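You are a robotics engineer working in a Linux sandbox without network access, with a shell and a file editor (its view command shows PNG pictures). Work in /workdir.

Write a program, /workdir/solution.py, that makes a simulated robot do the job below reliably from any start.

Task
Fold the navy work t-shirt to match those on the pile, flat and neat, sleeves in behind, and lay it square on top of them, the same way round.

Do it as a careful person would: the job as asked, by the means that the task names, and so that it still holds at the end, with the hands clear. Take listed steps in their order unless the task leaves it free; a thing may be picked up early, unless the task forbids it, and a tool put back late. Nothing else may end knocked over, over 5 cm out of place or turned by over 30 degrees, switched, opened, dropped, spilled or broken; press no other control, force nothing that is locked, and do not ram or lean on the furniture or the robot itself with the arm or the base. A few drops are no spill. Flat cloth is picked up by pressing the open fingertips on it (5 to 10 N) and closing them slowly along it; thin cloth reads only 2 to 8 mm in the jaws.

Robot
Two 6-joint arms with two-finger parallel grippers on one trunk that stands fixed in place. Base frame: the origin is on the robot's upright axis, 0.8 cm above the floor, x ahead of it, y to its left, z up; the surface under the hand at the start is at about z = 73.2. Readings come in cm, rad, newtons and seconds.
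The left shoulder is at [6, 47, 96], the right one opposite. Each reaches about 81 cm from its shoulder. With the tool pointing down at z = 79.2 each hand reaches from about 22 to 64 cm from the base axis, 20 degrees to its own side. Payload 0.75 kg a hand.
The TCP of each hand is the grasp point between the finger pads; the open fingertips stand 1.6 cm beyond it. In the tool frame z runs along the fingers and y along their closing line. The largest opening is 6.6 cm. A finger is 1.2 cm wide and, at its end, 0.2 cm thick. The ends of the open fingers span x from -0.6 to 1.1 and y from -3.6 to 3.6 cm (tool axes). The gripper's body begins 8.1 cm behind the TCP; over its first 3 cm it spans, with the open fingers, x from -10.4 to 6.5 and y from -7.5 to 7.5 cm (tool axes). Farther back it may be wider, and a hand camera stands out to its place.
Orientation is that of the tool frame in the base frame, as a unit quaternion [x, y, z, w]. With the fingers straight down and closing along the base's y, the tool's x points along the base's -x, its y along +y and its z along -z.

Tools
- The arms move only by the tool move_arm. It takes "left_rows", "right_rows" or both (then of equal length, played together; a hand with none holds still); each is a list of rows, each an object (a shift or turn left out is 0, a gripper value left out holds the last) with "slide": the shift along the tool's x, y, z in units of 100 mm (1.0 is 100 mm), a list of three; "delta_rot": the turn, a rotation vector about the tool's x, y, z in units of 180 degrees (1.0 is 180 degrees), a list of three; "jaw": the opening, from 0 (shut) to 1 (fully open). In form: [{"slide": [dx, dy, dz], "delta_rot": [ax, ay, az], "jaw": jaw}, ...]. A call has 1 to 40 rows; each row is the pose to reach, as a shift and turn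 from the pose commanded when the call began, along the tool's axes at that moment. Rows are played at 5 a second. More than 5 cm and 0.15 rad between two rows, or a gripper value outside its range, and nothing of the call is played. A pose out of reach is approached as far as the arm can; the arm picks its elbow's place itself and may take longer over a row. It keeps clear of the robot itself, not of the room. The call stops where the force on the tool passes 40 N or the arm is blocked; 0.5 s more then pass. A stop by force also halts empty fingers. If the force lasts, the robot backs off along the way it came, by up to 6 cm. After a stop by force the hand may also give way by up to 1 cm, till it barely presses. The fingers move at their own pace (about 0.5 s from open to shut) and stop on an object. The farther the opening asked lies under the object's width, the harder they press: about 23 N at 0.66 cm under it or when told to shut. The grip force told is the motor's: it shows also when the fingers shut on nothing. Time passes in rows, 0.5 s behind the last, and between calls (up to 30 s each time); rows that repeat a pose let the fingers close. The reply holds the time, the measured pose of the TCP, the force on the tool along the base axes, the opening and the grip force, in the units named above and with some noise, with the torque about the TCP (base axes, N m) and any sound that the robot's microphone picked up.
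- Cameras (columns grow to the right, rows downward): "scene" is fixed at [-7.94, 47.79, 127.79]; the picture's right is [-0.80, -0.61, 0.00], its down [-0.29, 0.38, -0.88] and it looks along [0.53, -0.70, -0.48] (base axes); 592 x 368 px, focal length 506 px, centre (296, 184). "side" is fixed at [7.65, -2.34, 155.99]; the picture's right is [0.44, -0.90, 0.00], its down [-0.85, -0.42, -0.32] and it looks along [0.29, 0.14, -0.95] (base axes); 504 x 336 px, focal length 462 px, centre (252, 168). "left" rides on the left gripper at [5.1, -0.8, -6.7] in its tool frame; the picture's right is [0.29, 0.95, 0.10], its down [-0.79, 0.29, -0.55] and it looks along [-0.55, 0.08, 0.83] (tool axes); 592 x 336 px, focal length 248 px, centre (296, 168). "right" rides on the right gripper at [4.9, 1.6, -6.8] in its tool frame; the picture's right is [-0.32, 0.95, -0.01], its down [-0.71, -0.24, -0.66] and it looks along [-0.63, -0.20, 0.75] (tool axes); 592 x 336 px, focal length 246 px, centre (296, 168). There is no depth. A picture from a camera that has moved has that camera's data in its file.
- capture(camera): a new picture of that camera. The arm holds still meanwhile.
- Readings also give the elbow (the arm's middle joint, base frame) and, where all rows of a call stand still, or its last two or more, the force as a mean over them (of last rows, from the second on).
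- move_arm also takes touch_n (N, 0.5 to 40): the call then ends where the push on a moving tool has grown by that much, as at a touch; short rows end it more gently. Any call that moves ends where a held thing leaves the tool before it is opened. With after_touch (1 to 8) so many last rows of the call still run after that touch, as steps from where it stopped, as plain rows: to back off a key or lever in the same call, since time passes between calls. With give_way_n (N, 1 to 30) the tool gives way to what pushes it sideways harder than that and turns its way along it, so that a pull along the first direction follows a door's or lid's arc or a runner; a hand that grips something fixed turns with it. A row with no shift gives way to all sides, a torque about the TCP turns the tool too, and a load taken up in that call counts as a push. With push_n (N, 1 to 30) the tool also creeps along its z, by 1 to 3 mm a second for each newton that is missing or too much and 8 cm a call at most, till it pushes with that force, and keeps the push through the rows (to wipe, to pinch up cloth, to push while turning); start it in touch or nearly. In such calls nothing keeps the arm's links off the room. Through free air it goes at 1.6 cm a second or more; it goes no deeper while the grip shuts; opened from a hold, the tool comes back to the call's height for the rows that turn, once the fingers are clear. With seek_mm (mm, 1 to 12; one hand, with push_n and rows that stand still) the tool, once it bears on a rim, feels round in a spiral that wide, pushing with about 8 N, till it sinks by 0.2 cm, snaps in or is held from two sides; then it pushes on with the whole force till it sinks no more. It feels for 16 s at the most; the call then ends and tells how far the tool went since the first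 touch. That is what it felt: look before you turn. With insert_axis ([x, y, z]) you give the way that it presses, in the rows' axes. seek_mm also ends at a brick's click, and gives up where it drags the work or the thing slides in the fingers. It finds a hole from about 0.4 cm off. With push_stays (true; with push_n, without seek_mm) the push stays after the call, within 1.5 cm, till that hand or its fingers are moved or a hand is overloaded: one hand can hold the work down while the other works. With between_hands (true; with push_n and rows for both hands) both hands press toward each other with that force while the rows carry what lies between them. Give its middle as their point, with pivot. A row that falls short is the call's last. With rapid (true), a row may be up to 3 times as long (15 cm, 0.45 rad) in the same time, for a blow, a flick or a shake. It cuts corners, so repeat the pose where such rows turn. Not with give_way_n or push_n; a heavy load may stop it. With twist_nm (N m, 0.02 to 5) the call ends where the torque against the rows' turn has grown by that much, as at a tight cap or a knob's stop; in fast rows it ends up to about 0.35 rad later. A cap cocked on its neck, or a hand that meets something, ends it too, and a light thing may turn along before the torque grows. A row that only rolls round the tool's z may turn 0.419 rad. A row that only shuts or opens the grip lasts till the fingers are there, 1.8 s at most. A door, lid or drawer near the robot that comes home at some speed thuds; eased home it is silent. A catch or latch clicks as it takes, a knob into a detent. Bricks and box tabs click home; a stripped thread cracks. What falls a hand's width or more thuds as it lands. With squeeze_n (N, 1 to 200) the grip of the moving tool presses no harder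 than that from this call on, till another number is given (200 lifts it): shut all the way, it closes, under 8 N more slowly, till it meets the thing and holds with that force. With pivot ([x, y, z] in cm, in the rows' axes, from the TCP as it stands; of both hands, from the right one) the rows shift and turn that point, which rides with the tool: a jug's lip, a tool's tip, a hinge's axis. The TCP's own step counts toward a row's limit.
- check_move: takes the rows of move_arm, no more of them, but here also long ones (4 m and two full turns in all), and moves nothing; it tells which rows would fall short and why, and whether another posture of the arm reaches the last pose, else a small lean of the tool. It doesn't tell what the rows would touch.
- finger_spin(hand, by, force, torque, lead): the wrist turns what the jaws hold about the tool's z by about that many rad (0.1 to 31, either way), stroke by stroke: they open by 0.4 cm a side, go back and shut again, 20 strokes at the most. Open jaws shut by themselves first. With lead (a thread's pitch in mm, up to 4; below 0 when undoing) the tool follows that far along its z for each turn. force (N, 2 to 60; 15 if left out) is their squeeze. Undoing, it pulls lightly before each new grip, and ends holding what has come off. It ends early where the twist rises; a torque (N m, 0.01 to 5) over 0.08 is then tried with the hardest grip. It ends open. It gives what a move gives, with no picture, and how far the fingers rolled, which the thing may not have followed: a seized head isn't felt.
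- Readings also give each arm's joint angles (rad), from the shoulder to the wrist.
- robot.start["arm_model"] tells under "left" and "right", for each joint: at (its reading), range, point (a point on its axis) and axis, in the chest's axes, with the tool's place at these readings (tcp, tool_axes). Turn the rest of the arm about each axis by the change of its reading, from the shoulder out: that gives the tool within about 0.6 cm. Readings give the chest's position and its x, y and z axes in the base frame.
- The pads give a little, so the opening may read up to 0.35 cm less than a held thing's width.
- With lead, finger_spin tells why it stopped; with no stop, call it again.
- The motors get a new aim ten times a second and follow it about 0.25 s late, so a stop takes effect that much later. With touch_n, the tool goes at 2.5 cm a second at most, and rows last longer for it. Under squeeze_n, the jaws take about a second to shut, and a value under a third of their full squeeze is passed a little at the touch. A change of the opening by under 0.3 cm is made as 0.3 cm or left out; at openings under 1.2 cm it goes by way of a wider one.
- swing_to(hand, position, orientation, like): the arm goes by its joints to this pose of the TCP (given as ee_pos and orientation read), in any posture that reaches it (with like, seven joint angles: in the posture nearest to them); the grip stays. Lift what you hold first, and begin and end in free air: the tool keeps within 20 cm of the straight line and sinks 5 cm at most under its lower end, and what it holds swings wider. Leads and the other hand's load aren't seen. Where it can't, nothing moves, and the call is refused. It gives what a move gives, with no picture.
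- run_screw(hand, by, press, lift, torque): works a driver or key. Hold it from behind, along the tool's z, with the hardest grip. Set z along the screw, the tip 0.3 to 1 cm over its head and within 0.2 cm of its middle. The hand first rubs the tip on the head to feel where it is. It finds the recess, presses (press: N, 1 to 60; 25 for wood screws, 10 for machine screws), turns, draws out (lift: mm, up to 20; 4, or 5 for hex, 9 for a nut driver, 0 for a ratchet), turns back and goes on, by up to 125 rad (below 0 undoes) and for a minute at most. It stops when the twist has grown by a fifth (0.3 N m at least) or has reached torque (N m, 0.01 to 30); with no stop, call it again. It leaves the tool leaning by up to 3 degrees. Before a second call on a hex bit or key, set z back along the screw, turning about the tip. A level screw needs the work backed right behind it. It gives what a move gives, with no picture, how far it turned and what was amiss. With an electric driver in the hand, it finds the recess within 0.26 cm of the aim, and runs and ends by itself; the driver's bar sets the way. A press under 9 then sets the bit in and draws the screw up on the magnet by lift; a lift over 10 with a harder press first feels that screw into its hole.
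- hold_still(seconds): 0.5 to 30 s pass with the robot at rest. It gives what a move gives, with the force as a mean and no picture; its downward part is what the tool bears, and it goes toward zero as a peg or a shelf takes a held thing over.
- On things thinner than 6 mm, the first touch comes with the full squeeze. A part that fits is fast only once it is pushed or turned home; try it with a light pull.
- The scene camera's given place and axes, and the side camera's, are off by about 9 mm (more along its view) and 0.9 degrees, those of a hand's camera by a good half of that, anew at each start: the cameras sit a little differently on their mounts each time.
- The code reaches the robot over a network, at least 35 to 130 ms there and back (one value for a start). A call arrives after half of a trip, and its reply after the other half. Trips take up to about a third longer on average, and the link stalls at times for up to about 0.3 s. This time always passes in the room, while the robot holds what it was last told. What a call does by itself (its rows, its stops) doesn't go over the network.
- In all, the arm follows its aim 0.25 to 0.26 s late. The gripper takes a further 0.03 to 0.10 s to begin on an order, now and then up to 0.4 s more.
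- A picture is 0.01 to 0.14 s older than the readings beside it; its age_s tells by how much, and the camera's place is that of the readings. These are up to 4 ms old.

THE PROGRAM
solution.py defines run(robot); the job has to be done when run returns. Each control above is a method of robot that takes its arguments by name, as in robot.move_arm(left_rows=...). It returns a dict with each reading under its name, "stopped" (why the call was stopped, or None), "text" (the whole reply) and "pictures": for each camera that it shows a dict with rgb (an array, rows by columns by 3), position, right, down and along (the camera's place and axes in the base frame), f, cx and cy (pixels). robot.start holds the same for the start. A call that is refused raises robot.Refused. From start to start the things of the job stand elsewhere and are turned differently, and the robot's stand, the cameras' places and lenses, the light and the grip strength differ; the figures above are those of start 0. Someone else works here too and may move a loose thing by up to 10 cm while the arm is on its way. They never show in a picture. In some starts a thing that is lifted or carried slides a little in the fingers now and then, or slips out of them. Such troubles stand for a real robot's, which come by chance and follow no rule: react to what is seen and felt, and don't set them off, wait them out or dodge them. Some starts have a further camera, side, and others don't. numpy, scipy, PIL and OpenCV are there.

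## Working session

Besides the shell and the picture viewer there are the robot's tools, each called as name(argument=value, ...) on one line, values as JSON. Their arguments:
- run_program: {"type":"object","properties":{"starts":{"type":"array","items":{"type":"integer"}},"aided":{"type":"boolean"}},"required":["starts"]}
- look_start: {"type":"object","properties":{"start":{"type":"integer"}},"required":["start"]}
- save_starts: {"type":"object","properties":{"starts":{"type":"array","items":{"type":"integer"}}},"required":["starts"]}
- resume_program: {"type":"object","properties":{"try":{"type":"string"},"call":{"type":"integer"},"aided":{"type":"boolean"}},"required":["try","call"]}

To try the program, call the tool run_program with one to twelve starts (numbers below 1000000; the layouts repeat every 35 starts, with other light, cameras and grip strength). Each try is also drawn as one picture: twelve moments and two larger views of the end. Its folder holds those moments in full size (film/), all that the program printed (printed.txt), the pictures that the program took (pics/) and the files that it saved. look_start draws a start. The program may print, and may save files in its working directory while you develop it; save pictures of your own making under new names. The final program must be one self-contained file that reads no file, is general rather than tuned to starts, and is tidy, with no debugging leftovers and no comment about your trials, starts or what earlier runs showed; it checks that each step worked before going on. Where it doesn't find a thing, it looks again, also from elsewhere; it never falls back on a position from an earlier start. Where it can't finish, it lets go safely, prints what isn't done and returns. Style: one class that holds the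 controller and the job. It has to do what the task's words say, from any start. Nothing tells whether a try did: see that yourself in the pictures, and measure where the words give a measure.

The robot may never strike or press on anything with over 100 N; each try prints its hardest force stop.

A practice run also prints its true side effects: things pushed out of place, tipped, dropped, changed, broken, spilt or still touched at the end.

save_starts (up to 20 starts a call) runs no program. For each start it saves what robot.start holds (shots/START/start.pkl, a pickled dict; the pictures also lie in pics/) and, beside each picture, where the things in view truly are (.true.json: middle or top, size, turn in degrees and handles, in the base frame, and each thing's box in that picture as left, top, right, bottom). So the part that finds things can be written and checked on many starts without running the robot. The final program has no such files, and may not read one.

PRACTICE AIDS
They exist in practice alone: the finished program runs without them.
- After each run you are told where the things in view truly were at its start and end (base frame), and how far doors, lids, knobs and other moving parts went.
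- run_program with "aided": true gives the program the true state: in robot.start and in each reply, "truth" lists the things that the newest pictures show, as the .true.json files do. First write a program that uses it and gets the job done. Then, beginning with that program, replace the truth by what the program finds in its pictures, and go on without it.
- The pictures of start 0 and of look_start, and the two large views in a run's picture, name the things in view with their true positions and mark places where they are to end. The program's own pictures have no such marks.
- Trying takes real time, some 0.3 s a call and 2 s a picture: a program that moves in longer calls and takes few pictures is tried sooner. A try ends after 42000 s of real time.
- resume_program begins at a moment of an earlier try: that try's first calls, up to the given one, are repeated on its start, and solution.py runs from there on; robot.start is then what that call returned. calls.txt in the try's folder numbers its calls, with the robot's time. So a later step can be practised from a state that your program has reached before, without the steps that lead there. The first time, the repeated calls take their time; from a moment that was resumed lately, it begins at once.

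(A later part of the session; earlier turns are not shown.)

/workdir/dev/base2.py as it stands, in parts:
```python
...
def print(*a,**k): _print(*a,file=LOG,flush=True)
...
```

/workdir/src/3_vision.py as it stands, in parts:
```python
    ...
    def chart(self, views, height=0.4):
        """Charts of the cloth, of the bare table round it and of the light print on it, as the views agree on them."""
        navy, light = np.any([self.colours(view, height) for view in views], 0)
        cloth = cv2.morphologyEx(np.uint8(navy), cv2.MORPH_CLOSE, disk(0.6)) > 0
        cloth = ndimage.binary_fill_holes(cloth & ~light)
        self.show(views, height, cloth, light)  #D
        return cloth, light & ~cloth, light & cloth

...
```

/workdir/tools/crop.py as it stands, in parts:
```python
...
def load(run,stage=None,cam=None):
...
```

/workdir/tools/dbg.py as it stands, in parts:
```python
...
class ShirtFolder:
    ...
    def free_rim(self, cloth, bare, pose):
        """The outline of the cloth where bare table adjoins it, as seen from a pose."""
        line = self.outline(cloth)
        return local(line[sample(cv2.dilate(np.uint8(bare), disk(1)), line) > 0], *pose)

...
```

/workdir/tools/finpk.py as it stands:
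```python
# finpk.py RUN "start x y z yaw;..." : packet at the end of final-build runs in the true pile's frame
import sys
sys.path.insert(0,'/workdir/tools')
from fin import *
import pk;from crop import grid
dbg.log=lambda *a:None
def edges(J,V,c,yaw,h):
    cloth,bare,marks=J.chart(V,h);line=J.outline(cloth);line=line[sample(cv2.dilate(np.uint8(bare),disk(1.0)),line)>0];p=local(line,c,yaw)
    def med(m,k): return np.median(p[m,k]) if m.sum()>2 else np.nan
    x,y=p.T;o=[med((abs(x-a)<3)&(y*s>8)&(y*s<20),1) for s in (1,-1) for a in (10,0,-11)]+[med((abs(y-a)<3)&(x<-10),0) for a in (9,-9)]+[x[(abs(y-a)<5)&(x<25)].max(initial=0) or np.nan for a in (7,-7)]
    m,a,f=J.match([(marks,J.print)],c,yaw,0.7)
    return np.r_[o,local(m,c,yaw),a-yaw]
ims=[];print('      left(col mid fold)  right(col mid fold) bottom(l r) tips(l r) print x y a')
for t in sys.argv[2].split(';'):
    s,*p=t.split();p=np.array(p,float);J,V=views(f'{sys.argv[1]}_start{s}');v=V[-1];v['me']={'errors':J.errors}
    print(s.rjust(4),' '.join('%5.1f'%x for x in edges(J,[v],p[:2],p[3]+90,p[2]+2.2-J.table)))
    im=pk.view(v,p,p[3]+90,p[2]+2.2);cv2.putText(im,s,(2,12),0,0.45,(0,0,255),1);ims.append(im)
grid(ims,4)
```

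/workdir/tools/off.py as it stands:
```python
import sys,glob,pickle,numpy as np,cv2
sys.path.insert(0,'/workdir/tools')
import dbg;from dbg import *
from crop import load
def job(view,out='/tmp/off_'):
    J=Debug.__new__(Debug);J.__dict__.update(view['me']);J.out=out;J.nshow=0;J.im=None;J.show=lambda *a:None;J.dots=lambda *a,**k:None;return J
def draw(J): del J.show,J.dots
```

run_program(starts=[460,461,462,463,464,465,466,467,468,469,470,471])

```text
start 460: the program ran to its end; ended at 233 s after 142 calls; force stops 0; side effects: none; picture: runs/073_start460/film.png
truly, at the start (base frame, cm): navy work t-shirt middle [47.8, 12.5, 75.1], its own corners (two of the hem, then the upper outer ends) [[32.1, 0.7, 73.6], [36.1, 30.1, 73.8], [59.4, 33.8, 73.8], [46.3, -6.5, 75.8]], the middle of its top edge [61.5, 13.4, 74.2], 31% lying open
truly, at the end (base frame, cm): navy work t-shirt middle [54.2, -37.5, 78.4], its own corners (two of the hem, then the upper outer ends) [[65.5, -35.9, 78.0], [65.7, -40.6, 77.7], [63.0, -34.0, 79.0], [59.1, -45.6, 77.5]], the middle of its top edge [73.3, -38.4, 77.5], 29% lying open; folded work t-shirt middle [56.0, -37.4, 76.3], turned -95.0 degrees; folded work t-shirt middle [57.2, -38.9, 74.3], turned -96.0 degrees

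start 461: the program ran to its end; ended at 254 s after 147 calls; force stops 0; side effects: none; picture: runs/073_start461/film.png
truly, at the start (base frame, cm): navy work t-shirt middle [44.9, 1.3, 76.1], its own corners (two of the hem, then the upper outer ends) [[29.5, -11.0, 74.6], [32.6, 18.5, 74.8], [55.7, 23.0, 74.9], [44.0, -17.7, 76.8]], the middle of its top edge [58.5, 2.6, 75.2], 32% lying open; folded work t-shirt middle [49.3, -40.7, 77.3], turned -77.0 degrees; folded work t-shirt middle [49.7, -41.0, 75.3], turned -80.0 degrees
truly, at the end (base frame, cm): navy work t-shirt middle [46.2, -40.3, 79.6], its own corners (two of the hem, then the upper outer ends) [[55.3, -34.7, 79.8], [56.7, -43.4, 80.1], [51.4, -34.8, 79.6], [57.8, -41.2, 78.4]], the middle of its top edge [65.2, -35.6, 78.5], 30% lying open; folded work t-shirt middle [48.0, -39.4, 77.3], turned -76.0 degrees; folded work t-shirt middle [48.2, -40.4, 75.3], turned -76.0 degrees

start 462: the program ran to its end; ended at 242 s after 143 calls; force stops 0; side effects: none; picture: runs/073_start462/film.png
truly, at the start (base frame, cm): navy work t-shirt middle [35.0, -2.2, 74.9], its own corners (two of the hem, then the upper outer ends) [[19.8, -14.7, 73.3], [22.4, 14.9, 73.6], [45.5, 19.7, 73.6], [34.4, -21.2, 75.6]], the middle of its top edge [48.6, -0.6, 74.0], 32% lying open
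truly, at the end (base frame, cm): navy work t-shirt middle [44.4, -50.9, 78.3], its own corners (two of the hem, then the upper outer ends) [[57.1, -48.6, 77.8], [54.4, -52.4, 78.4], [50.6, -46.9, 78.2], [55.5, -55.4, 77.2]], the middle of its top edge [61.7, -53.4, 77.2], 28% lying open; folded work t-shirt middle [44.5, -51.0, 76.1], turned -88.0 degrees; folded work t-shirt middle [44.9, -50.9, 74.1], turned -90.0 degrees; punch comb middle [57.1, 57.8, 76.7], turned -97.0 degrees; punch comb middle [57.7, 62.6, 76.8], turned -97.0 degrees

start 463: the program ran to its end; ended at 238 s after 139 calls; force stops 0; side effects: none; picture: runs/073_start463/film.png
truly, at the start (base frame, cm): navy work t-shirt middle [42.5, -7.3, 74.8], its own corners (two of the hem, then the upper outer ends) [[26.3, -18.4, 73.2], [31.5, 10.8, 73.5], [54.9, 13.5, 73.5], [40.2, -26.3, 75.5]], the middle of its top edge [56.2, -7.0, 73.9], 32% lying open; folded work t-shirt middle [51.4, -47.4, 76.0], turned -81.0 degrees; folded work t-shirt middle [51.7, -47.9, 74.0], turned -84.0 degrees
truly, at the end (base frame, cm): navy work t-shirt middle [50.3, -48.3, 78.2], its own corners (two of the hem, then the upper outer ends) [[61.1, -45.8, 77.6], [64.2, -53.0, 77.8], [55.9, -45.2, 77.9], [59.5, -53.8, 77.1]], the middle of its top edge [68.4, -44.2, 77.2], 28% lying open; folded work t-shirt middle [50.2, -46.8, 76.0], turned -80.0 degrees; folded work t-shirt middle [51.2, -47.5, 74.0], turned -81.0 degrees; punch comb middle [57.7, 57.9, 76.6], turned -96.0 degrees; punch comb middle [58.2, 62.7, 76.7], turned -96.0 degrees

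start 464: the program ran to its end; ended at 284 s after 173 calls; force stops 0; side effects: none; picture: runs/073_start464/film.png
truly, at the start (base frame, cm): navy work t-shirt middle [41.7, 12.8, 76.7], its own corners (two of the hem, then the upper outer ends) [[34.5, -5.5, 75.2], [22.4, 21.6, 75.4], [40.2, 37.0, 75.4], [50.4, -4.1, 77.4]], the middle of its top edge [52.8, 20.8, 75.8], 32% lying open; folded work t-shirt middle [52.0, -32.7, 77.9], turned -82.0 degrees; folded work t-shirt middle [52.5, -33.0, 75.9], turned -84.0 degrees
truly, at the end (base frame, cm): navy work t-shirt middle [49.8, -33.0, 80.3], its own corners (two of the hem, then the upper outer ends) [[59.2, -34.4, 79.2], [63.6, -37.0, 79.9], [58.1, -28.8, 81.0], [59.0, -36.0, 79.0]], the middle of its top edge [68.1, -28.4, 79.1], 27% lying open; folded work t-shirt middle [51.7, -31.6, 77.9], turned -83.0 degrees; folded work t-shirt middle [52.3, -31.9, 75.9], turned -82.0 degrees

start 465: the program ran to its end; ended at 244 s after 143 calls; force stops 0; side effects: none; picture: runs/073_start465/film.png
truly, at the start (base frame, cm): navy work t-shirt middle [38.0, 1.0, 75.3], its own corners (two of the hem, then the upper outer ends) [[20.6, -8.1, 73.7], [29.1, 20.3, 74.0], [52.7, 20.4, 74.0], [33.6, -17.5, 76.0]], the middle of its top edge [51.6, -0.2, 74.4], 31% lying open; folded work t-shirt middle [43.2, -44.3, 76.5], turned -94.0 degrees; folded work t-shirt middle [43.7, -45.5, 74.5], turned -96.0 degrees
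truly, at the end (base frame, cm): navy work t-shirt middle [40.7, -43.9, 78.7], its own corners (two of the hem, then the upper outer ends) [[52.7, -40.8, 78.1], [53.7, -46.0, 77.6], [50.7, -45.2, 78.0], [46.2, -50.7, 77.7]], the middle of its top edge [58.7, -42.6, 77.7], 28% lying open; folded work t-shirt middle [42.4, -43.1, 76.5], turned -92.0 degrees; folded work t-shirt middle [43.6, -43.9, 74.5], turned -94.0 degrees; punch comb middle [47.7, 62.3, 77.1], turned -91.0 degrees; punch comb middle [47.8, 67.1, 77.2], turned -91.0 degrees; punch comb middle [47.8, 71.9, 77.2], turned -91.0 degrees

start 466: the program ran to its end; ended at 242 s after 148 calls; force stops 0; side effects: none; picture: runs/073_start466/film.png
truly, at the start (base frame, cm): navy work t-shirt middle [52.1, 7.8, 76.5], its own corners (two of the hem, then the upper outer ends) [[40.1, -7.8, 74.9], [36.1, 21.6, 75.2], [57.6, 31.5, 75.2], [55.8, -10.9, 77.2]], the middle of its top edge [65.1, 12.3, 75.6], 32% lying open; folded work t-shirt middle [61.6, -38.1, 77.7], turned -92.0 degrees
truly, at the end (base frame, cm): navy work t-shirt middle [58.6, -39.6, 79.8], its own corners (two of the hem, then the upper outer ends) [[69.5, -36.3, 79.1], [70.4, -40.3, 78.9], [67.3, -36.8, 80.7], [64.4, -45.8, 78.8]], the middle of its top edge [78.1, -38.2, 78.8], 29% lying open; folded work t-shirt middle [60.9, -39.1, 77.7], turned -89.0 degrees; folded work t-shirt middle [61.9, -39.5, 75.7], turned -90.0 degrees

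start 467: the program ran to its end; ended at 288 s after 167 calls; force stops 0; side effects: none; picture: runs/073_start467/film.png
truly, at the start (base frame, cm): navy work t-shirt middle [46.3, 5.7, 75.9], its own corners (two of the hem, then the upper outer ends) [[37.0, -11.6, 74.4], [28.3, 16.7, 74.7], [47.8, 29.9, 74.7], [53.0, -12.2, 76.7]], the middle of its top edge [58.4, 12.3, 75.1], 32% lying open; folded work t-shirt middle [51.3, -41.2, 77.2], turned -65.0 degrees; folded work t-shirt middle [51.8, -42.2, 75.1], turned -68.0 degrees
truly, at the end (base frame, cm): navy work t-shirt middle [48.1, -40.2, 79.4], its own corners (two of the hem, then the upper outer ends) [[53.6, -42.7, 78.7], [59.7, -37.7, 78.8], [56.3, -36.1, 79.2], [57.1, -43.7, 78.3]], the middle of its top edge [66.0, -32.6, 78.3], 29% lying open; folded work t-shirt middle [50.8, -39.6, 77.2], turned -64.0 degrees; folded work t-shirt middle [51.2, -41.1, 75.1], turned -66.0 degrees; punch comb middle [49.7, 69.0, 77.8], turned -86.0 degrees

start 468: the program ran to its end; ended at 234 s after 141 calls; force stops 0; side effects: none; picture: runs/073_start468/film.png
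truly, at the start (base frame, cm): navy work t-shirt middle [49.2, 9.0, 75.9], its own corners (two of the hem, then the upper outer ends) [[35.7, -5.3, 74.3], [34.6, 24.4, 74.6], [56.9, 32.0, 74.6], [51.0, -10.0, 76.6]], the middle of its top edge [62.5, 12.3, 75.0], 32% lying open; folded work t-shirt middle [58.7, -34.9, 77.1], turned -95.0 degrees
truly, at the end (base frame, cm): navy work t-shirt middle [56.8, -33.2, 79.1], its own corners (two of the hem, then the upper outer ends) [[66.7, -31.8, 78.7], [68.5, -39.5, 78.7], [64.9, -31.0, 79.3], [63.0, -38.4, 78.2]], the middle of its top edge [75.5, -36.3, 78.2], 30% lying open; folded work t-shirt middle [59.1, -33.2, 77.1], turned -97.0 degrees; folded work t-shirt middle [60.2, -34.4, 75.0], turned -98.0 degrees

start 469: the program ran to its end; ended at 27 s after 32 calls; force stops 0; side effects: none; picture: runs/073_start469/film.png
truly, at the start (base frame, cm): navy work t-shirt middle [37.9, -23.6, 76.3], its own corners (two of the hem, then the upper outer ends) [[19.4, -17.1, 74.8], [46.0, -4.0, 75.0], [62.1, -21.2, 75.0], [21.3, -33.0, 77.0]], the middle of its top edge [46.3, -34.4, 75.4], 32% lying open; folded work t-shirt middle [11.1, -58.8, 77.3], turned -131.0 degrees; folded work t-shirt middle [11.4, -59.0, 75.5], turned -134.0 degrees
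truly, at the end (base frame, cm): navy work t-shirt middle [37.9, -23.6, 76.3], its own corners (two of the hem, then the upper outer ends) [[19.4, -17.1, 74.8], [46.0, -4.0, 75.0], [62.1, -21.2, 75.0], [21.3, -33.0, 77.0]], the middle of its top edge [46.3, -34.4, 75.4], 32% lying open; folded work t-shirt middle [11.1, -58.8, 77.3], turned -131.0 degrees; folded work t-shirt middle [11.4, -59.1, 75.5], turned -134.0 degrees
The shirt is not neatly folded on the pile: the table stands so far askew that the hands cannot lay the shirt out on it.

start 470: the program ran to its end; ended at 248 s after 149 calls; force stops 0; side effects: none; picture: runs/073_start470/film.png
truly, at the start (base frame, cm): navy work t-shirt middle [44.0, 1.8, 75.2], its own corners (two of the hem, then the upper outer ends) [[30.9, -12.8, 73.6], [29.1, 16.8, 73.9], [51.2, 25.0, 73.9], [46.3, -17.2, 75.9]], the middle of its top edge [57.3, 5.3, 74.3], 32% lying open; folded work t-shirt middle [52.2, -41.1, 76.4], turned -93.0 degrees; folded work t-shirt middle [52.6, -42.3, 74.4], turned -95.0 degrees
truly, at the end (base frame, cm): navy work t-shirt middle [51.3, -42.3, 78.6], its own corners (two of the hem, then the upper outer ends) [[62.7, -39.5, 78.5], [60.5, -47.4, 78.2], [60.4, -41.6, 77.9], [59.4, -49.1, 77.5]], the middle of its top edge [70.4, -43.1, 77.6], 29% lying open; folded work t-shirt middle [52.7, -42.5, 76.4], turned -95.0 degrees; folded work t-shirt middle [53.9, -43.9, 74.4], turned -95.0 degrees

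start 471: the program ran to its end; ended at 252 s after 155 calls; force stops 0; side effects: none; picture: runs/073_start471/film.png
truly, at the start (base frame, cm): navy work t-shirt middle [41.8, 6.7, 76.5], its own corners (two of the hem, then the upper outer ends) [[31.0, -9.8, 75.0], [24.8, 19.2, 75.2], [45.4, 30.7, 75.2], [46.9, -11.7, 77.2]], the middle of its top edge [54.3, 12.2, 75.6], 32% lying open; folded work t-shirt middle [40.6, -34.7, 77.7], turned -85.0 degrees; folded work t-shirt middle [41.1, -34.8, 75.7], turned -87.0 degrees
truly, at the end (base frame, cm): navy work t-shirt middle [38.5, -34.9, 79.9], its own corners (two of the hem, then the upper outer ends) [[51.0, -31.2, 78.9], [50.9, -38.5, 78.8], [46.9, -34.2, 80.8], [44.4, -39.2, 78.9]], the middle of its top edge [56.5, -33.4, 78.9], 28% lying open; folded work t-shirt middle [39.6, -33.5, 77.7], turned -84.0 degrees; folded work t-shirt middle [39.9, -33.5, 75.7], turned -86.0 degrees; punch comb middle [47.3, 72.1, 78.3], turned -91.0 degrees
```

save_starts(starts=[460,461,462,463,464,465,466,467,468,470,471])

```text
shots/460: start.pkl, pics/000_scene.true.json, pics/000_right.true.json, pics/000_left.true.json, pics/000_side.true.json
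shots/461: start.pkl, pics/000_scene.true.json, pics/000_right.true.json, pics/000_left.true.json, pics/000_side.true.json
shots/462: start.pkl, pics/000_scene.true.json, pics/000_right.true.json, pics/000_left.true.json, pics/000_side.true.json
shots/463: start.pkl, pics/000_scene.true.json, pics/000_right.true.json, pics/000_left.true.json, pics/000_side.true.json
shots/464: start.pkl, pics/000_scene.true.json, pics/000_right.true.json, pics/000_left.true.json, pics/000_side.true.json
shots/465: start.pkl, pics/000_scene.true.json, pics/000_right.true.json, pics/000_left.true.json, pics/000_side.true.json
shots/466: start.pkl, pics/000_scene.true.json, pics/000_right.true.json, pics/000_left.true.json, pics/000_side.true.json
shots/467: start.pkl, pics/000_scene.true.json, pics/000_right.true.json, pics/000_left.true.json, pics/000_side.true.json
shots/468: start.pkl, pics/000_scene.true.json, pics/000_right.true.json, pics/000_left.true.json, pics/000_side.true.json
shots/470: start.pkl, pics/000_scene.true.json, pics/000_right.true.json, pics/000_left.true.json, pics/000_side.true.json
shots/471: start.pkl, pics/000_scene.true.json, pics/000_right.true.json, pics/000_left.true.json, pics/000_side.true.json
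```

```bash
cd /workdir; python3 tools/finpk.py 073 "460 56.0 -37.4 76.3 -95;461 48.0 -39.4 77.3 -76;462 44.5 -51.0 76.1 -88;463 50.2 -46.8 76.0 -80;464 51.7 -31.6 77.9 -83;465 42.4 -43.1 76.5 -92;466 60.9 -39.1 77.7 -89;467 50.8 -39.6 77.2 -64;468 59.1 -33.2 77.1 -97;470 52.7 -42.5 76.4 -95;471 39.6 -33.5 77.7 -84"
```

```text
      left(col mid fold)  right(col mid fold) bottom(l r) tips(l r) print x y a
 460  12.7  12.9  12.7 -14.1 -13.7 -13.9 -19.6 -18.4  17.1  17.3   1.1   0.4  -0.3
 461  14.3  13.6  12.6 -13.8 -13.7 -14.0   nan -18.9  17.2  17.2   1.0   0.1   1.5
 462   nan   nan  13.1 -14.0 -13.4 -12.8 -17.6 -18.3  18.6  16.6   2.9   0.8  -7.9
 463   nan  13.1  13.0 -13.9 -13.7 -14.5 -17.5 -17.3  17.9  18.2   2.7   0.5  -3.0
 464  12.8  12.6  12.5 -13.4 -13.4 -14.3 -18.5 -17.7  17.6  17.4   1.8   0.4   3.3
 465   nan   nan  12.6 -13.9 -13.3 -13.8 -18.7 -17.7  17.0  17.7   0.5   0.2   3.6
 466  14.1   nan  13.2 -13.4 -13.3 -13.9 -19.8 -18.0  16.8  17.0   0.3   0.3   7.7
 467  12.5  13.1  13.9 -15.2 -14.0 -13.5   nan -18.6  16.0  16.6   1.8   0.0  -0.9
 468  13.8   nan  13.6 -14.8 -14.8 -15.6 -19.0 -17.7  17.9  17.4   1.9  -0.7   1.6
 470  14.7   nan  13.6 -13.6 -12.8 -13.3 -18.8 -18.3  17.2  17.7   1.8   1.4   1.2
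 471  12.6  12.7  12.5 -15.2 -14.5 -14.8 -17.9 -18.6  17.5  16.6   0.6  -0.7  -3.6
```

View /workdir/view/a.png

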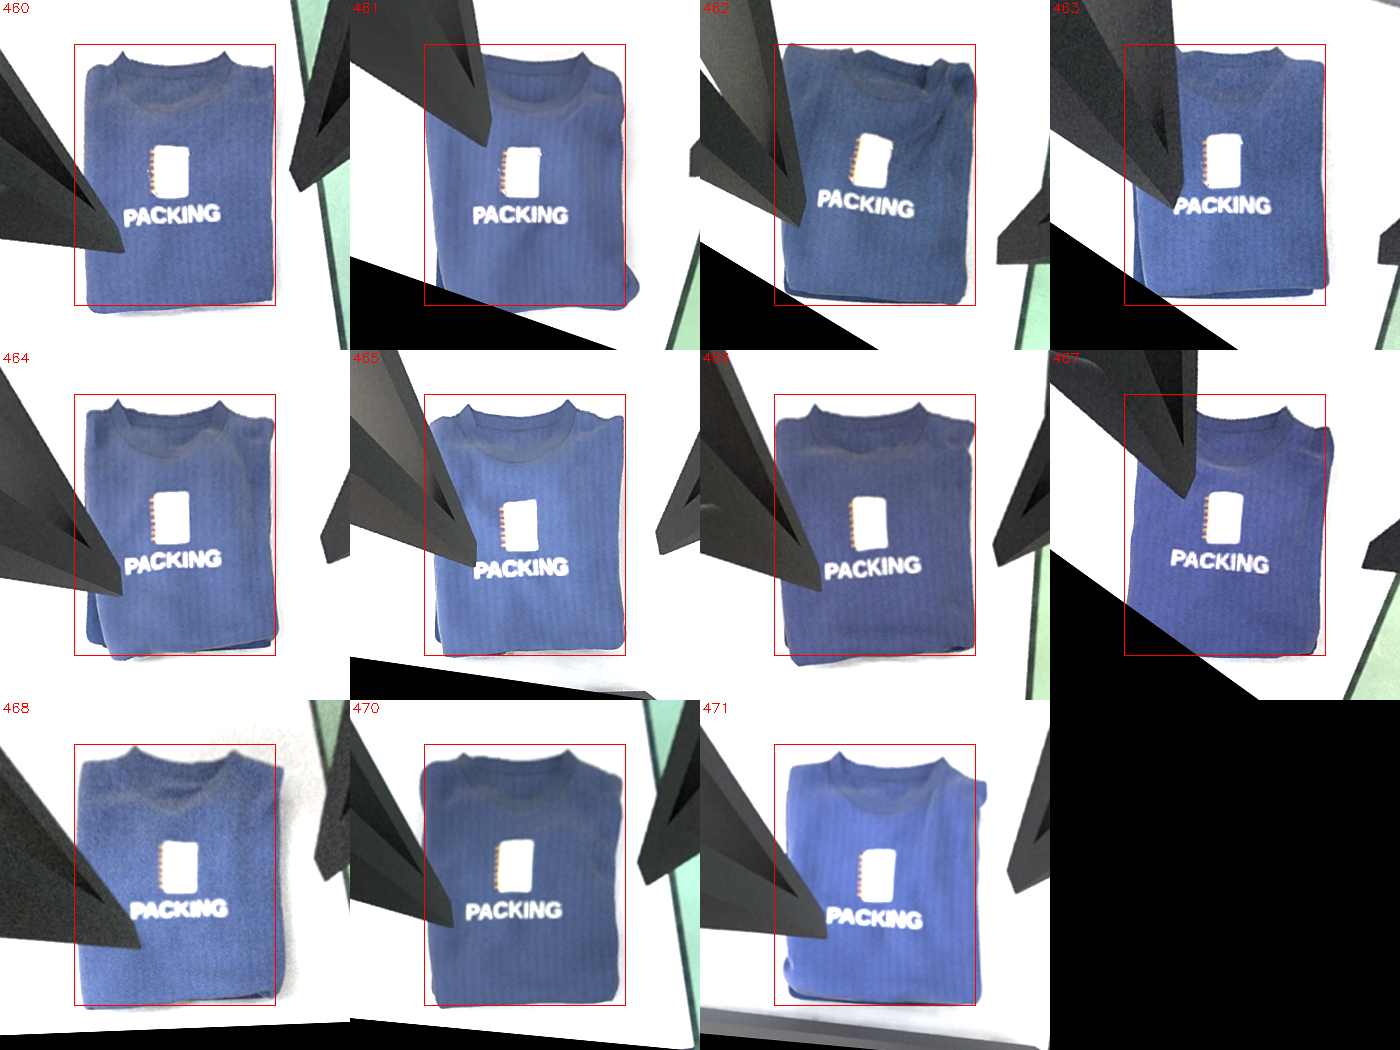

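```bash
cd /workdir; cat > tools/ears.py <<'E'
# ears.py RUNS: outward bulges of the outline against each side's median, at the last check
import sys,glob,os
sys.path.insert(0,'/workdir/tools')
from off import *
np.set_printoptions(precision=1,suppress=True,sign=' ',linewidth=200)
rows=[];prof=[];X=np.arange(-17,17.1,2)
for r in sys.argv[1:]:
  for d in sorted(glob.glob(f'/workdir/runs/{r}_start*')):
    V=load(d.split('/')[-1],'check',['right'])[-2:]
    if not V: continue
    J=job(V[0]);p=V[-1]['things']['fold'];c=np.array(p['centre'][:2]);yaw=p['yaw']+90
    cloth,bare,_=J.chart(V,p['centre'][2]+2.2-J.table);x,y=J.free_rim(cloth,bare,(c,yaw)).T;o=[];pr=[]
    for u,v,lim in((x,y,14),(x,-y,14),(y,-x,11)):
        m=(v>9)&(abs(u)<lim);m&=v>np.median(v[m])-3;md=np.median(v[m]);k=v.argmax();o+=[v[k]-md,u[k]]
        pr.append([v[(abs(u-a)<1)&(v>9)].max(initial=0) or np.nan for a in X])
    rows.append(o);prof.append(pr)
    if max(o[::2])>1.4: print(d[-12:],np.array(o))
rows=np.array(rows);print(len(rows),'median',np.median(rows[:,::2],0),'share>1.5',100*(rows[:,::2]>1.5).mean(0));print(X);print(np.nanmedian(prof,0));print(np.nanstd(prof,0))
E
python3 tools/ears.py 057 058 061 062 066 069 072 2>/dev/null
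```

```text
057_start323 [  1.8  13.3   0.1   4.1   0.9   8.7]
057_start325 [  1.4 -13.4   0.4   9.9   1.   -8.4]
057_start331 [  1.9 -14.5   0.6  10.4   0.8  -7.8]
058_start335 [  0.6 -12.8   0.9 -10.8   1.7 -10.7]
058_start349 [ 0.4  8.5  0.5 -6.1  2.  10. ]
061_start302 [  0.6  10.5   1.7 -12.5   1.    6.2]
061_start313 [ 0.1 -7.9  0.1  8.3  1.7 11.9]
061_start316 [  0.7  10.3   0.6   8.7   1.8  11.8]
061_start348 [  0.2  -6.6   0.8 -14.6   2.1  13. ]
062_start286 [ 0.6  8.   0.6 -9.8  2.1 11. ]
062_start289 [  0.4  11.    0.3  11.1   1.5  10.6]
062_start325 [  0.2   4.3   1.8  12.2   0.7   9.3]
062_start348 [ 0.3 -0.4  0.3  5.9  2.2 10.6]
066_start416 [  0.5  -6.5   1.1 -16.5   1.9  13. ]
066_start420 [  0.3   8.7   1.5 -12.4   0.8  12.2]
066_start421 [  0.7 -13.6   0.7  12.1   1.4  -9.8]
069_start445 [  1.  -14.9   1.7  12.3   0.1   0.6]
072_start421 [  1.6 -12.4   1.    8.5   0.8  -9.7]
072_start436 [ 0.2 -1.9  1.2 13.6  1.6  9.1]
072_start440 [  0.3  10.2   0.3 -10.1   2.5  12.1]
072_start445 [ 0.2 -2.7  1.5 11.   0.1  8.9]
82 median [ 0.4  0.5  0.7] share>1.5 [  3.7   4.9  12.2]
[-17. -15. -13. -11.  -9.  -7.  -5.  -3.  -1.   1.   3.   5.   7.   9.  11.  13.  15.  17.]
[[ 13.3  13.7  13.8  13.9  14.   14.1  14.1  14.1  14.1  14.1  14.   14.1  14.1  14.2  14.2  14.   13.7  13. ]
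 [ 13.6  14.2  14.1  14.1  14.   14.   14.   14.   14.1  14.2  14.2  14.2  14.1  14.2  14.3  14.3  13.8  10.8]
 [  nan  16.3  17.6  17.9  17.9  17.8  17.8  17.9  17.9  17.9  18.1  18.2  18.3  18.3  18.1  17.4  15.8  17.9]]
[[ 1.1  1.1  1.1  1.   1.   0.9  0.9  0.8  0.8  0.8  0.8  0.9  0.9  0.9  0.9  0.9  1.1  1.6]
 [ 1.4  0.6  0.6  0.6  0.5  0.5  0.5  0.5  0.5  0.5  0.5  0.5  0.6  0.6  0.7  0.8  1.2  1.7]
 [ nan  2.1  2.5  0.7  0.7  0.7  0.7  0.7  0.8  0.9  1.   1.1  1.1  1.2  1.2  1.6  3.1  1. ]]
```

run_program(starts=[472,473,474,475,476,477,478,479,480,481,482,483])

```text
start 472: the program ran to its end; ended at 232 s after 149 calls; force stops 0; side effects: none; picture: runs/075_start472/film.png
truly, at the start (base frame, cm): navy work t-shirt middle [47.4, 21.2, 75.2], its own corners (two of the hem, then the upper outer ends) [[34.6, 6.3, 73.6], [32.1, 35.9, 73.9], [54.0, 44.6, 73.9], [50.1, 2.3, 75.9]], the middle of its top edge [60.5, 25.1, 74.3], 32% lying open; folded work t-shirt middle [53.8, -30.8, 76.4], turned -87.0 degrees; folded work t-shirt middle [54.5, -32.0, 74.4], turned -90.0 degrees
truly, at the end (base frame, cm): navy work t-shirt middle [52.4, -29.7, 78.7], its own corners (two of the hem, then the upper outer ends) [[64.0, -27.9, 77.5], [64.8, -33.7, 77.6], [60.1, -29.0, 79.5], [59.3, -35.3, 77.8]], the middle of its top edge [71.1, -29.5, 77.6], 29% lying open; folded work t-shirt middle [53.5, -29.1, 76.4], turned -90.0 degrees; folded work t-shirt middle [54.9, -30.8, 74.4], turned -91.0 degrees

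start 473: the program ran to its end; ended at 223 s after 134 calls; force stops 0; side effects: none; picture: runs/075_start473/film.png
truly, at the start (base frame, cm): navy work t-shirt middle [40.7, 5.9, 75.5], its own corners (two of the hem, then the upper outer ends) [[26.6, -7.8, 74.0], [26.7, 21.9, 74.2], [49.3, 28.6, 74.2], [41.7, -13.1, 76.2]], the middle of its top edge [54.1, 8.6, 74.6], 32% lying open
truly, at the end (base frame, cm): navy work t-shirt middle [47.9, -46.9, 78.9], its own corners (two of the hem, then the upper outer ends) [[59.0, -46.1, 78.4], [59.7, -51.9, 78.9], [55.7, -44.9, 79.5], [56.9, -53.2, 77.8]], the middle of its top edge [66.8, -48.3, 76.7], 29% lying open; folded work t-shirt middle [47.6, -46.9, 76.7], turned -92.0 degrees; folded work t-shirt middle [48.8, -47.7, 74.7], turned -93.0 degrees; punch comb middle [54.5, 66.2, 77.3], turned -93.0 degrees

start 474: the program ran to its end; ended at 27 s after 32 calls; force stops 0; side effects: none; picture: runs/075_start474/film.png
truly, at the start (base frame, cm): navy work t-shirt middle [37.5, 18.7, 75.4], its own corners (two of the hem, then the upper outer ends) [[33.6, -0.6, 73.8], [17.0, 24.0, 74.1], [31.9, 42.3, 74.1], [49.1, 3.5, 76.1]], the middle of its top edge [47.1, 28.5, 74.5], 32% lying open; folded work t-shirt middle [69.3, -16.8, 76.6], turned -59.0 degrees; folded work t-shirt middle [70.3, -17.5, 74.6], turned -62.0 degrees
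truly, at the end (base frame, cm): navy work t-shirt middle [37.5, 18.7, 75.4], its own corners (two of the hem, then the upper outer ends) [[33.6, -0.6, 73.8], [17.0, 24.0, 74.1], [31.9, 42.3, 74.1], [49.1, 3.5, 76.1]], the middle of its top edge [47.1, 28.5, 74.5], 32% lying open
The shirt is not neatly folded on the pile: the table stands so far askew that the hands cannot lay the shirt out on it.

start 475: the program ran to its end; ended at 221 s after 135 calls; force stops 0; side effects: none; picture: runs/075_start475/film.png
truly, at the start (base frame, cm): navy work t-shirt middle [48.2, 4.4, 75.3], its own corners (two of the hem, then the upper outer ends) [[35.4, -10.5, 73.7], [32.9, 19.0, 74.0], [54.8, 27.7, 74.0], [50.9, -14.5, 76.0]], the middle of its top edge [61.3, 8.2, 74.4], 32% lying open
truly, at the end (base frame, cm): navy work t-shirt middle [55.0, -35.8, 78.7], its own corners (two of the hem, then the upper outer ends) [[67.5, -34.6, 77.9], [64.6, -42.9, 78.1], [62.6, -36.4, 78.6], [59.8, -40.7, 77.6]], the middle of its top edge [73.1, -42.1, 77.7], 31% lying open; folded work t-shirt middle [56.4, -35.7, 76.5], turned -108.0 degrees; folded work t-shirt middle [56.9, -36.1, 74.5], turned -109.0 degrees

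start 476: the program ran to its end; ended at 255 s after 141 calls; force stops 0; side effects: none; picture: runs/075_start476/film.png
truly, at the start (base frame, cm): navy work t-shirt middle [36.2, -8.9, 76.4], its own corners (two of the hem, then the upper outer ends) [[23.5, -23.9, 74.9], [20.9, 5.7, 75.1], [42.7, 14.5, 75.1], [39.0, -27.8, 77.1]], the middle of its top edge [49.3, -5.0, 75.5], 32% lying open; folded work t-shirt middle [50.0, -52.6, 77.6], turned -96.0 degrees; folded work t-shirt middle [50.4, -54.1, 75.6], turned -99.0 degrees
truly, at the end (base frame, cm): navy work t-shirt middle [47.0, -52.4, 79.8], its own corners (two of the hem, then the upper outer ends) [[57.2, -51.4, 79.7], [59.3, -56.9, 78.8], [56.2, -51.0, 80.0], [52.5, -58.8, 78.8]], the middle of its top edge [65.7, -53.3, 78.8], 28% lying open; folded work t-shirt middle [48.8, -51.2, 77.6], turned -96.0 degrees; folded work t-shirt middle [49.7, -52.6, 75.6], turned -97.0 degrees; punch comb middle [49.0, 58.1, 78.3], turned -91.0 degrees; punch comb middle [49.1, 62.9, 78.4], turned -91.0 degrees; punch comb middle [49.2, 67.7, 78.4], turned -91.0 degrees

start 477: the program ran to its end; ended at 250 s after 153 calls; force stops 0; side effects: none; picture: runs/075_start477/film.png
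truly, at the start (base frame, cm): navy work t-shirt middle [41.8, 15.9, 76.0], its own corners (two of the hem, then the upper outer ends) [[32.9, -1.6, 74.4], [23.5, 26.5, 74.7], [42.7, 40.2, 74.7], [48.9, -1.8, 76.7]], the middle of its top edge [53.7, 22.8, 75.1], 32% lying open; folded work t-shirt middle [47.2, -30.8, 77.2], turned -94.0 degrees; folded work t-shirt middle [47.6, -32.0, 75.2], turned -96.0 degrees
truly, at the end (base frame, cm): navy work t-shirt middle [45.8, -29.6, 79.4], its own corners (two of the hem, then the upper outer ends) [[55.9, -29.0, 78.9], [57.2, -36.0, 79.5], [53.2, -27.0, 79.1], [54.7, -34.6, 78.3]], the middle of its top edge [64.6, -32.2, 78.4], 29% lying open; folded work t-shirt middle [46.3, -29.6, 77.2], turned -93.0 degrees; folded work t-shirt middle [47.3, -31.3, 75.2], turned -96.0 degrees

start 478: the program ran to its end; ended at 240 s after 151 calls; force stops 0; side effects: none; picture: runs/075_start478/film.png
truly, at the start (base frame, cm): navy work t-shirt middle [44.5, -7.0, 75.6], its own corners (two of the hem, then the upper outer ends) [[29.7, -19.9, 74.1], [31.4, 9.7, 74.3], [54.3, 15.2, 74.3], [44.5, -26.0, 76.3]], the middle of its top edge [58.1, -5.0, 74.7], 32% lying open; folded work t-shirt middle [46.6, -46.5, 76.8], turned -108.0 degrees; folded work t-shirt middle [46.7, -47.1, 74.8], turned -111.0 degrees
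truly, at the end (base frame, cm): navy work t-shirt middle [45.8, -46.2, 78.9], its own corners (two of the hem, then the upper outer ends) [[59.1, -44.7, 78.3], [54.8, -52.8, 78.4], [54.5, -45.1, 78.8], [52.1, -54.1, 77.9]], the middle of its top edge [63.9, -53.0, 77.2], 29% lying open; folded work t-shirt middle [45.7, -46.9, 76.8], turned -110.0 degrees; folded work t-shirt middle [46.6, -48.0, 74.8], turned -111.0 degrees

start 479: the program ran to its end; ended at 26 s after 32 calls; force stops 0; side effects: none; picture: runs/075_start479/film.png
truly, at the start (base frame, cm): navy work t-shirt middle [38.7, -30.6, 76.4], its own corners (two of the hem, then the upper outer ends) [[19.7, -25.6, 74.8], [45.1, -10.4, 75.1], [62.6, -26.2, 75.1], [22.9, -41.3, 77.1]], the middle of its top edge [48.0, -40.6, 75.5], 32% lying open; folded work t-shirt middle [1.0, -66.8, 77.4], turned -143.0 degrees; folded work t-shirt middle [0.5, -67.8, 75.6], turned -145.0 degrees
truly, at the end (base frame, cm): navy work t-shirt middle [38.7, -30.6, 76.4], its own corners (two of the hem, then the upper outer ends) [[19.7, -25.6, 74.8], [45.1, -10.4, 75.1], [62.6, -26.2, 75.1], [22.9, -41.3, 77.1]], the middle of its top edge [48.0, -40.6, 75.5], 32% lying open
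The shirt is not neatly folded on the pile: the table stands so far askew that the hands cannot lay the shirt out on it.

start 480: the program ran to its end; ended at 240 s after 148 calls; force stops 0; side effects: none; picture: runs/075_start480/film.png
truly, at the start (base frame, cm): navy work t-shirt middle [41.9, 9.7, 75.9], its own corners (two of the hem, then the upper outer ends) [[30.7, -6.5, 74.4], [25.1, 22.6, 74.6], [46.0, 33.6, 74.6], [46.5, -8.8, 76.6]], the middle of its top edge [54.6, 14.9, 75.0], 31% lying open
truly, at the end (base frame, cm): navy work t-shirt middle [48.5, -32.7, 79.3], its own corners (two of the hem, then the upper outer ends) [[60.7, -26.0, 79.0], [62.4, -34.1, 78.3], [56.4, -27.8, 80.0], [59.3, -34.3, 78.2]], the middle of its top edge [65.3, -29.1, 78.3], 28% lying open; folded work t-shirt middle [49.1, -32.8, 77.1], turned -79.0 degrees; folded work t-shirt middle [49.3, -33.6, 75.1], turned -82.0 degrees

start 481: the program ran to its end; ended at 254 s after 156 calls; force stops 0; side effects: none; picture: runs/075_start481/film.png
truly, at the start (base frame, cm): navy work t-shirt middle [38.3, 3.0, 75.1], its own corners (two of the hem, then the upper outer ends) [[27.3, -13.3, 73.6], [21.4, 15.8, 73.9], [42.1, 27.0, 73.9], [43.2, -15.4, 75.8]], the middle of its top edge [50.9, 8.4, 74.3], 32% lying open; folded work t-shirt middle [41.8, -41.3, 76.4], turned -89.0 degrees; folded work t-shirt middle [42.4, -42.1, 74.3], turned -92.0 degrees
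truly, at the end (base frame, cm): navy work t-shirt middle [41.5, -43.5, 78.5], its own corners (two of the hem, then the upper outer ends) [[54.1, -38.2, 78.5], [53.1, -45.7, 77.5], [48.7, -40.1, 79.2], [49.9, -46.8, 78.1]], the middle of its top edge [60.1, -45.0, 77.5], 30% lying open; folded work t-shirt middle [42.0, -43.2, 76.4], turned -90.0 degrees; folded work t-shirt middle [42.6, -44.3, 74.3], turned -94.0 degrees; punch comb middle [44.8, 62.8, 77.0], turned -90.0 degrees; punch comb middle [44.8, 67.6, 77.1], turned -90.0 degrees; punch comb middle [44.8, 72.4, 77.1], turned -90.0 degrees

start 482: the program ran to its end; ended at 248 s after 146 calls; force stops 0; side effects: none; picture: runs/075_start482/film.png
truly, at the start (base frame, cm): navy work t-shirt middle [48.2, 3.9, 74.7], its own corners (two of the hem, then the upper outer ends) [[34.8, -10.5, 73.2], [33.6, 19.2, 73.4], [55.8, 26.9, 73.4], [50.1, -15.1, 75.4]], the middle of its top edge [61.5, 7.2, 73.8], 32% lying open; folded work t-shirt middle [58.5, -41.9, 75.9], turned -99.0 degrees; folded work t-shirt middle [58.9, -43.4, 73.9], turned -101.0 degrees
truly, at the end (base frame, cm): navy work t-shirt middle [56.0, -43.0, 78.0], its own corners (two of the hem, then the upper outer ends) [[68.0, -41.2, 77.1], [68.5, -49.3, 77.3], [66.1, -42.6, 79.1], [61.0, -49.7, 77.0]], the middle of its top edge [74.6, -45.6, 77.1], 29% lying open; folded work t-shirt middle [57.4, -43.0, 75.9], turned -100.0 degrees; folded work t-shirt middle [58.3, -44.5, 73.9], turned -102.0 degrees

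start 483: the program ran to its end; ended at 252 s after 148 calls; force stops 0; side effects: none; picture: runs/075_start483/film.png
truly, at the start (base frame, cm): navy work t-shirt middle [46.7, -12.2, 75.6], its own corners (two of the hem, then the upper outer ends) [[33.5, -26.8, 74.1], [31.8, 2.8, 74.4], [53.9, 11.0, 74.4], [48.9, -31.2, 76.3]], the middle of its top edge [59.9, -8.7, 74.8], 31% lying open; folded work t-shirt middle [52.9, -52.0, 76.9], turned -70.0 degrees; folded work t-shirt middle [53.2, -53.1, 74.8], turned -73.0 degrees
truly, at the end (base frame, cm): navy work t-shirt middle [48.9, -53.2, 79.0], its own corners (two of the hem, then the upper outer ends) [[56.1, -49.3, 78.4], [59.7, -51.9, 78.6], [57.2, -46.5, 78.6], [55.4, -58.1, 77.9]], the middle of its top edge [67.4, -44.7, 78.0], 30% lying open; folded work t-shirt middle [51.7, -52.1, 76.9], turned -70.0 degrees; folded work t-shirt middle [52.8, -53.0, 74.8], turned -72.0 degrees; punch comb middle [61.0, 56.0, 77.5], turned -91.0 degrees; punch comb middle [61.1, 60.8, 77.6], turned -91.0 degrees
```

save_starts(starts=[472,473,475,476,477,478,480,481,482,483,469,474,479])

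```text
shots/472: start.pkl, pics/000_scene.true.json, pics/000_right.true.json, pics/000_left.true.json, pics/000_side.true.json
shots/473: start.pkl, pics/000_scene.true.json, pics/000_right.true.json, pics/000_left.true.json, pics/000_side.true.json
shots/475: start.pkl, pics/000_scene.true.json, pics/000_right.true.json, pics/000_left.true.json, pics/000_side.true.json
shots/476: start.pkl, pics/000_scene.true.json, pics/000_right.true.json, pics/000_left.true.json, pics/000_side.true.json
shots/477: start.pkl, pics/000_scene.true.json, pics/000_right.true.json, pics/000_left.true.json, pics/000_side.true.json
shots/478: start.pkl, pics/000_scene.true.json, pics/000_right.true.json, pics/000_left.true.json, pics/000_side.true.json
shots/480: start.pkl, pics/000_scene.true.json, pics/000_right.true.json, pics/000_left.true.json, pics/000_side.true.json
shots/481: start.pkl, pics/000_scene.true.json, pics/000_right.true.json, pics/000_left.true.json, pics/000_side.true.json
shots/482: start.pkl, pics/000_scene.true.json, pics/000_right.true.json, pics/000_left.true.json, pics/000_side.true.json
shots/483: start.pkl, pics/000_scene.true.json, pics/000_right.true.json, pics/000_left.true.json, pics/000_side.true.json
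shots/469: start.pkl, pics/000_scene.true.json, pics/000_right.true.json, pics/000_left.true.json, pics/000_side.true.json
shots/474: start.pkl, pics/000_scene.true.json, pics/000_right.true.json, pics/000_left.true.json, pics/000_side.true.json
shots/479: start.pkl, pics/000_scene.true.json, pics/000_right.true.json, pics/000_left.true.json, pics/000_side.true.json
```

```bash
cd /workdir; python3 tools/finpk.py 075 "472 53.5 -29.1 76.4 -90;473 47.6 -46.9 76.7 -92;475 56.4 -35.7 76.5 -108;476 48.8 -51.2 77.6 -96;477 46.3 -29.6 77.2 -93;478 45.7 -46.9 76.8 -110;480 49.1 -32.8 77.1 -79;481 42.0 -43.2 76.4 -90;482 57.4 -43.0 75.9 -100;483 51.7 -52.1 76.9 -70"
```

```text
      left(col mid fold)  right(col mid fold) bottom(l r) tips(l r) print x y a
 472  13.7   nan  13.3 -14.1 -13.7 -13.9 -18.9 -18.5  17.5  17.1   1.6   0.1  -4.8
 473  14.4   nan  12.9 -13.6 -13.7 -13.9 -17.0 -17.1  18.4  18.6   4.3   0.9  -0.7
 475  14.7  14.4  13.3 -14.1 -14.0 -15.2 -18.1 -17.6  17.6  17.4   2.5   0.6   0.8
 476   nan  13.2  13.1 -13.8 -14.6 -15.0 -18.4 -17.4  18.6  18.6   1.5  -0.6   8.3
 477  13.9  13.5  13.0   nan -13.8 -13.8 -17.2 -17.4  18.4  17.9   2.9  -0.1  -2.4
 478  14.5  13.7  13.0 -13.9 -13.8 -13.4 -17.2 -17.6  17.6  17.9   3.5   2.1  -0.4
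 480   nan   nan  12.9 -14.1 -13.0 -13.0 -17.1 -17.7  18.2  18.3   1.9   0.6   0.3
 481  13.6  13.8  13.4 -15.0 -14.6 -14.2 -17.0 -18.2  19.5  17.8   2.5  -1.1  -3.0
 482  14.0   nan  12.9 -14.0 -13.8 -14.1 -18.7 -18.0  17.7  18.7   1.1   0.0   2.5
 483  13.5  13.8  13.5 -13.5 -13.3 -13.3   nan -18.6   nan  17.9   0.6   0.6   0.1
```

View /workdir/view/a.png

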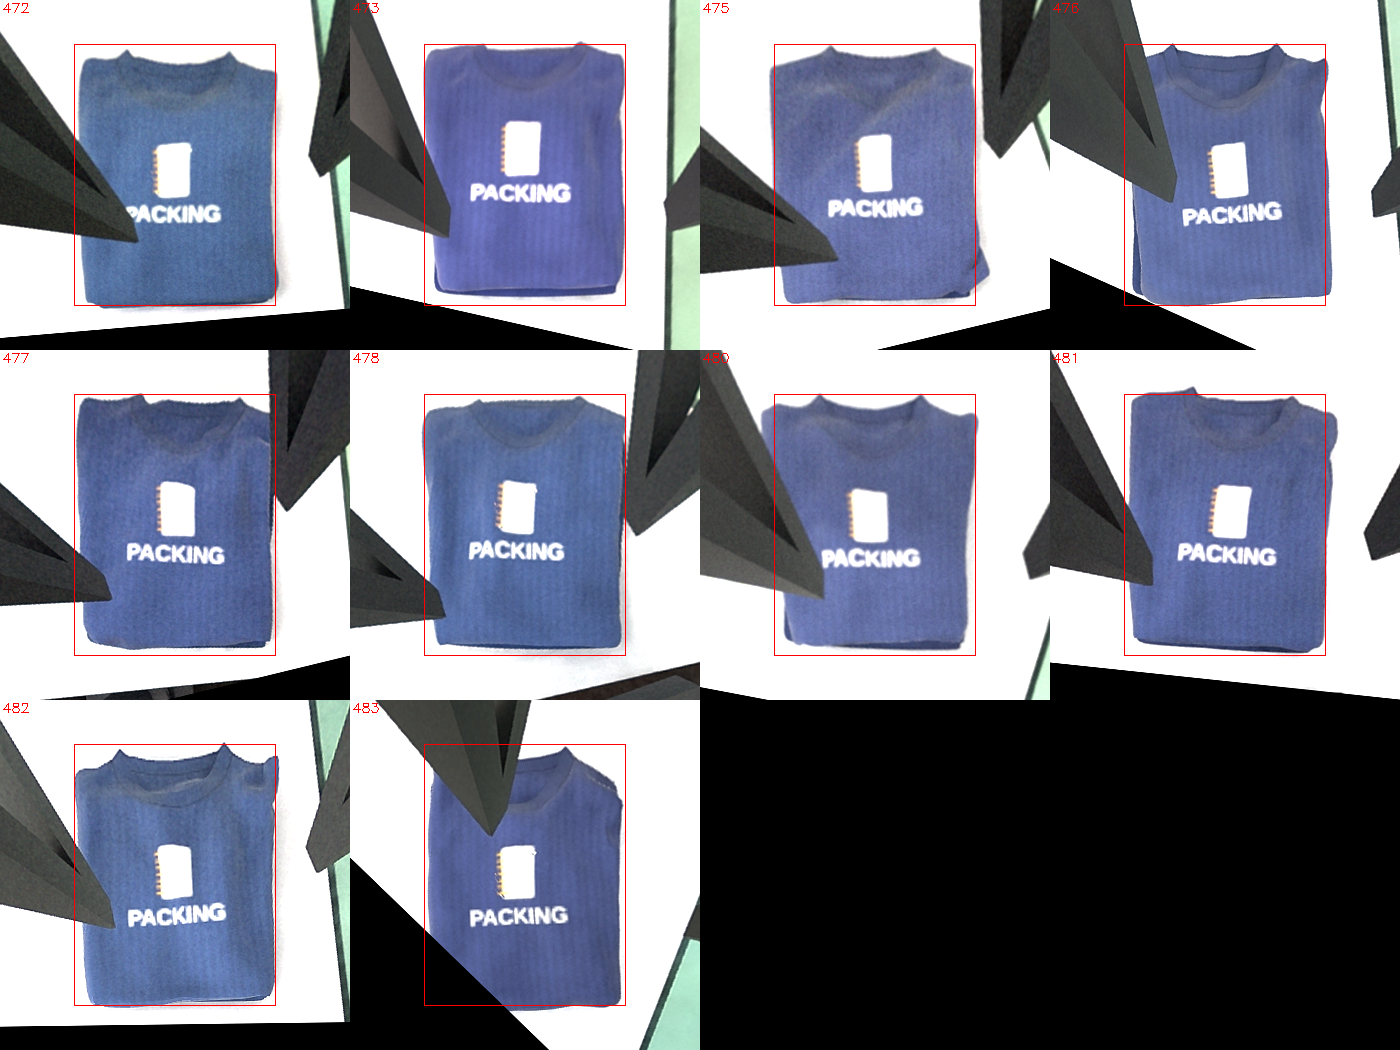

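```bash
cd /workdir; for r in 073_start461 075_start475; do ls runs/$r/pics | grep png | tail -12 | tr '\n' ' '; echo; done; sed -n '100,124p' runs/075_start475/calls.txt | cut -c1-170; cat tools/finpk.py | tail -14
```

```text
108_right.png 115_right.png 121_right.png 125_left.png 126_right.png 129_right.png 153_right.png 155_right.png 162_right.png 168_right.png 174_right.png 176_right.png 
085_right.png 097_left.png 098_right.png 101_right.png 112_right.png 118_right.png 122_left.png 123_right.png 126_right.png 152_right.png 154_right.png 161_right.png 
100 142.9 s move_arm
101 143.0 s capture
102 143.1 s capture
103 145.4 s move_arm
104 147.4 s move_arm
105 147.5 s capture
106 148.6 s move_arm
107 149.8 s move_arm
108 153.6 s move_arm
109 154.8 s move_arm
110 156.1 s move_arm
111 156.9 s move_arm
112 157.9 s move_arm
113 159.0 s move_arm
114 160.2 s move_arm
115 163.7 s move_arm
116 164.9 s move_arm
117 173.7 s move_arm
118 174.8 s move_arm
119 181.8 s move_arm
120 183.4 s move_arm
121 185.2 s move_arm
122 188.7 s move_arm
123 197.4 s move_arm
124 201.3 s move_arm
import pk;from crop import grid
dbg.log=lambda *a:None
def edges(J,V,c,yaw,h):
    cloth,bare,marks=J.chart(V,h);line=J.outline(cloth);line=line[sample(cv2.dilate(np.uint8(bare),disk(1.0)),line)>0];p=local(line,c,yaw)
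    def med(m,k): return np.median(p[m,k]) if m.sum()>2 else np.nan
    x,y=p.T;o=[med((abs(x-a)<3)&(y*s>8)&(y*s<20),1) for s in (1,-1) for a in (10,0,-11)]+[med((abs(y-a)<3)&(x<-10),0) for a in (9,-9)]+[x[(abs(y-a)<5)&(x<25)].max(initial=0) or np.nan for a in (7,-7)]
    m,a,f=J.match([(marks,J.print)],c,yaw,0.7)
    return np.r_[o,local(m,c,yaw),a-yaw]
ims=[];print('      left(col mid fold)  right(col mid fold) bottom(l r) tips(l r) print x y a')
for t in sys.argv[2].split(';'):
    s,*p=t.split();p=np.array(p,float);J,V=views(f'{sys.argv[1]}_start{s}');v=V[-1];v['me']={'errors':J.errors}
    print(s.rjust(4),' '.join('%5.1f'%x for x in edges(J,[v],p[:2],p[3]+90,p[2]+2.2-J.table)))
    im=pk.view(v,p,p[3]+90,p[2]+2.2);cv2.putText(im,s,(2,12),0,0.45,(0,0,255),1);ims.append(im)
grid(ims,4)
```

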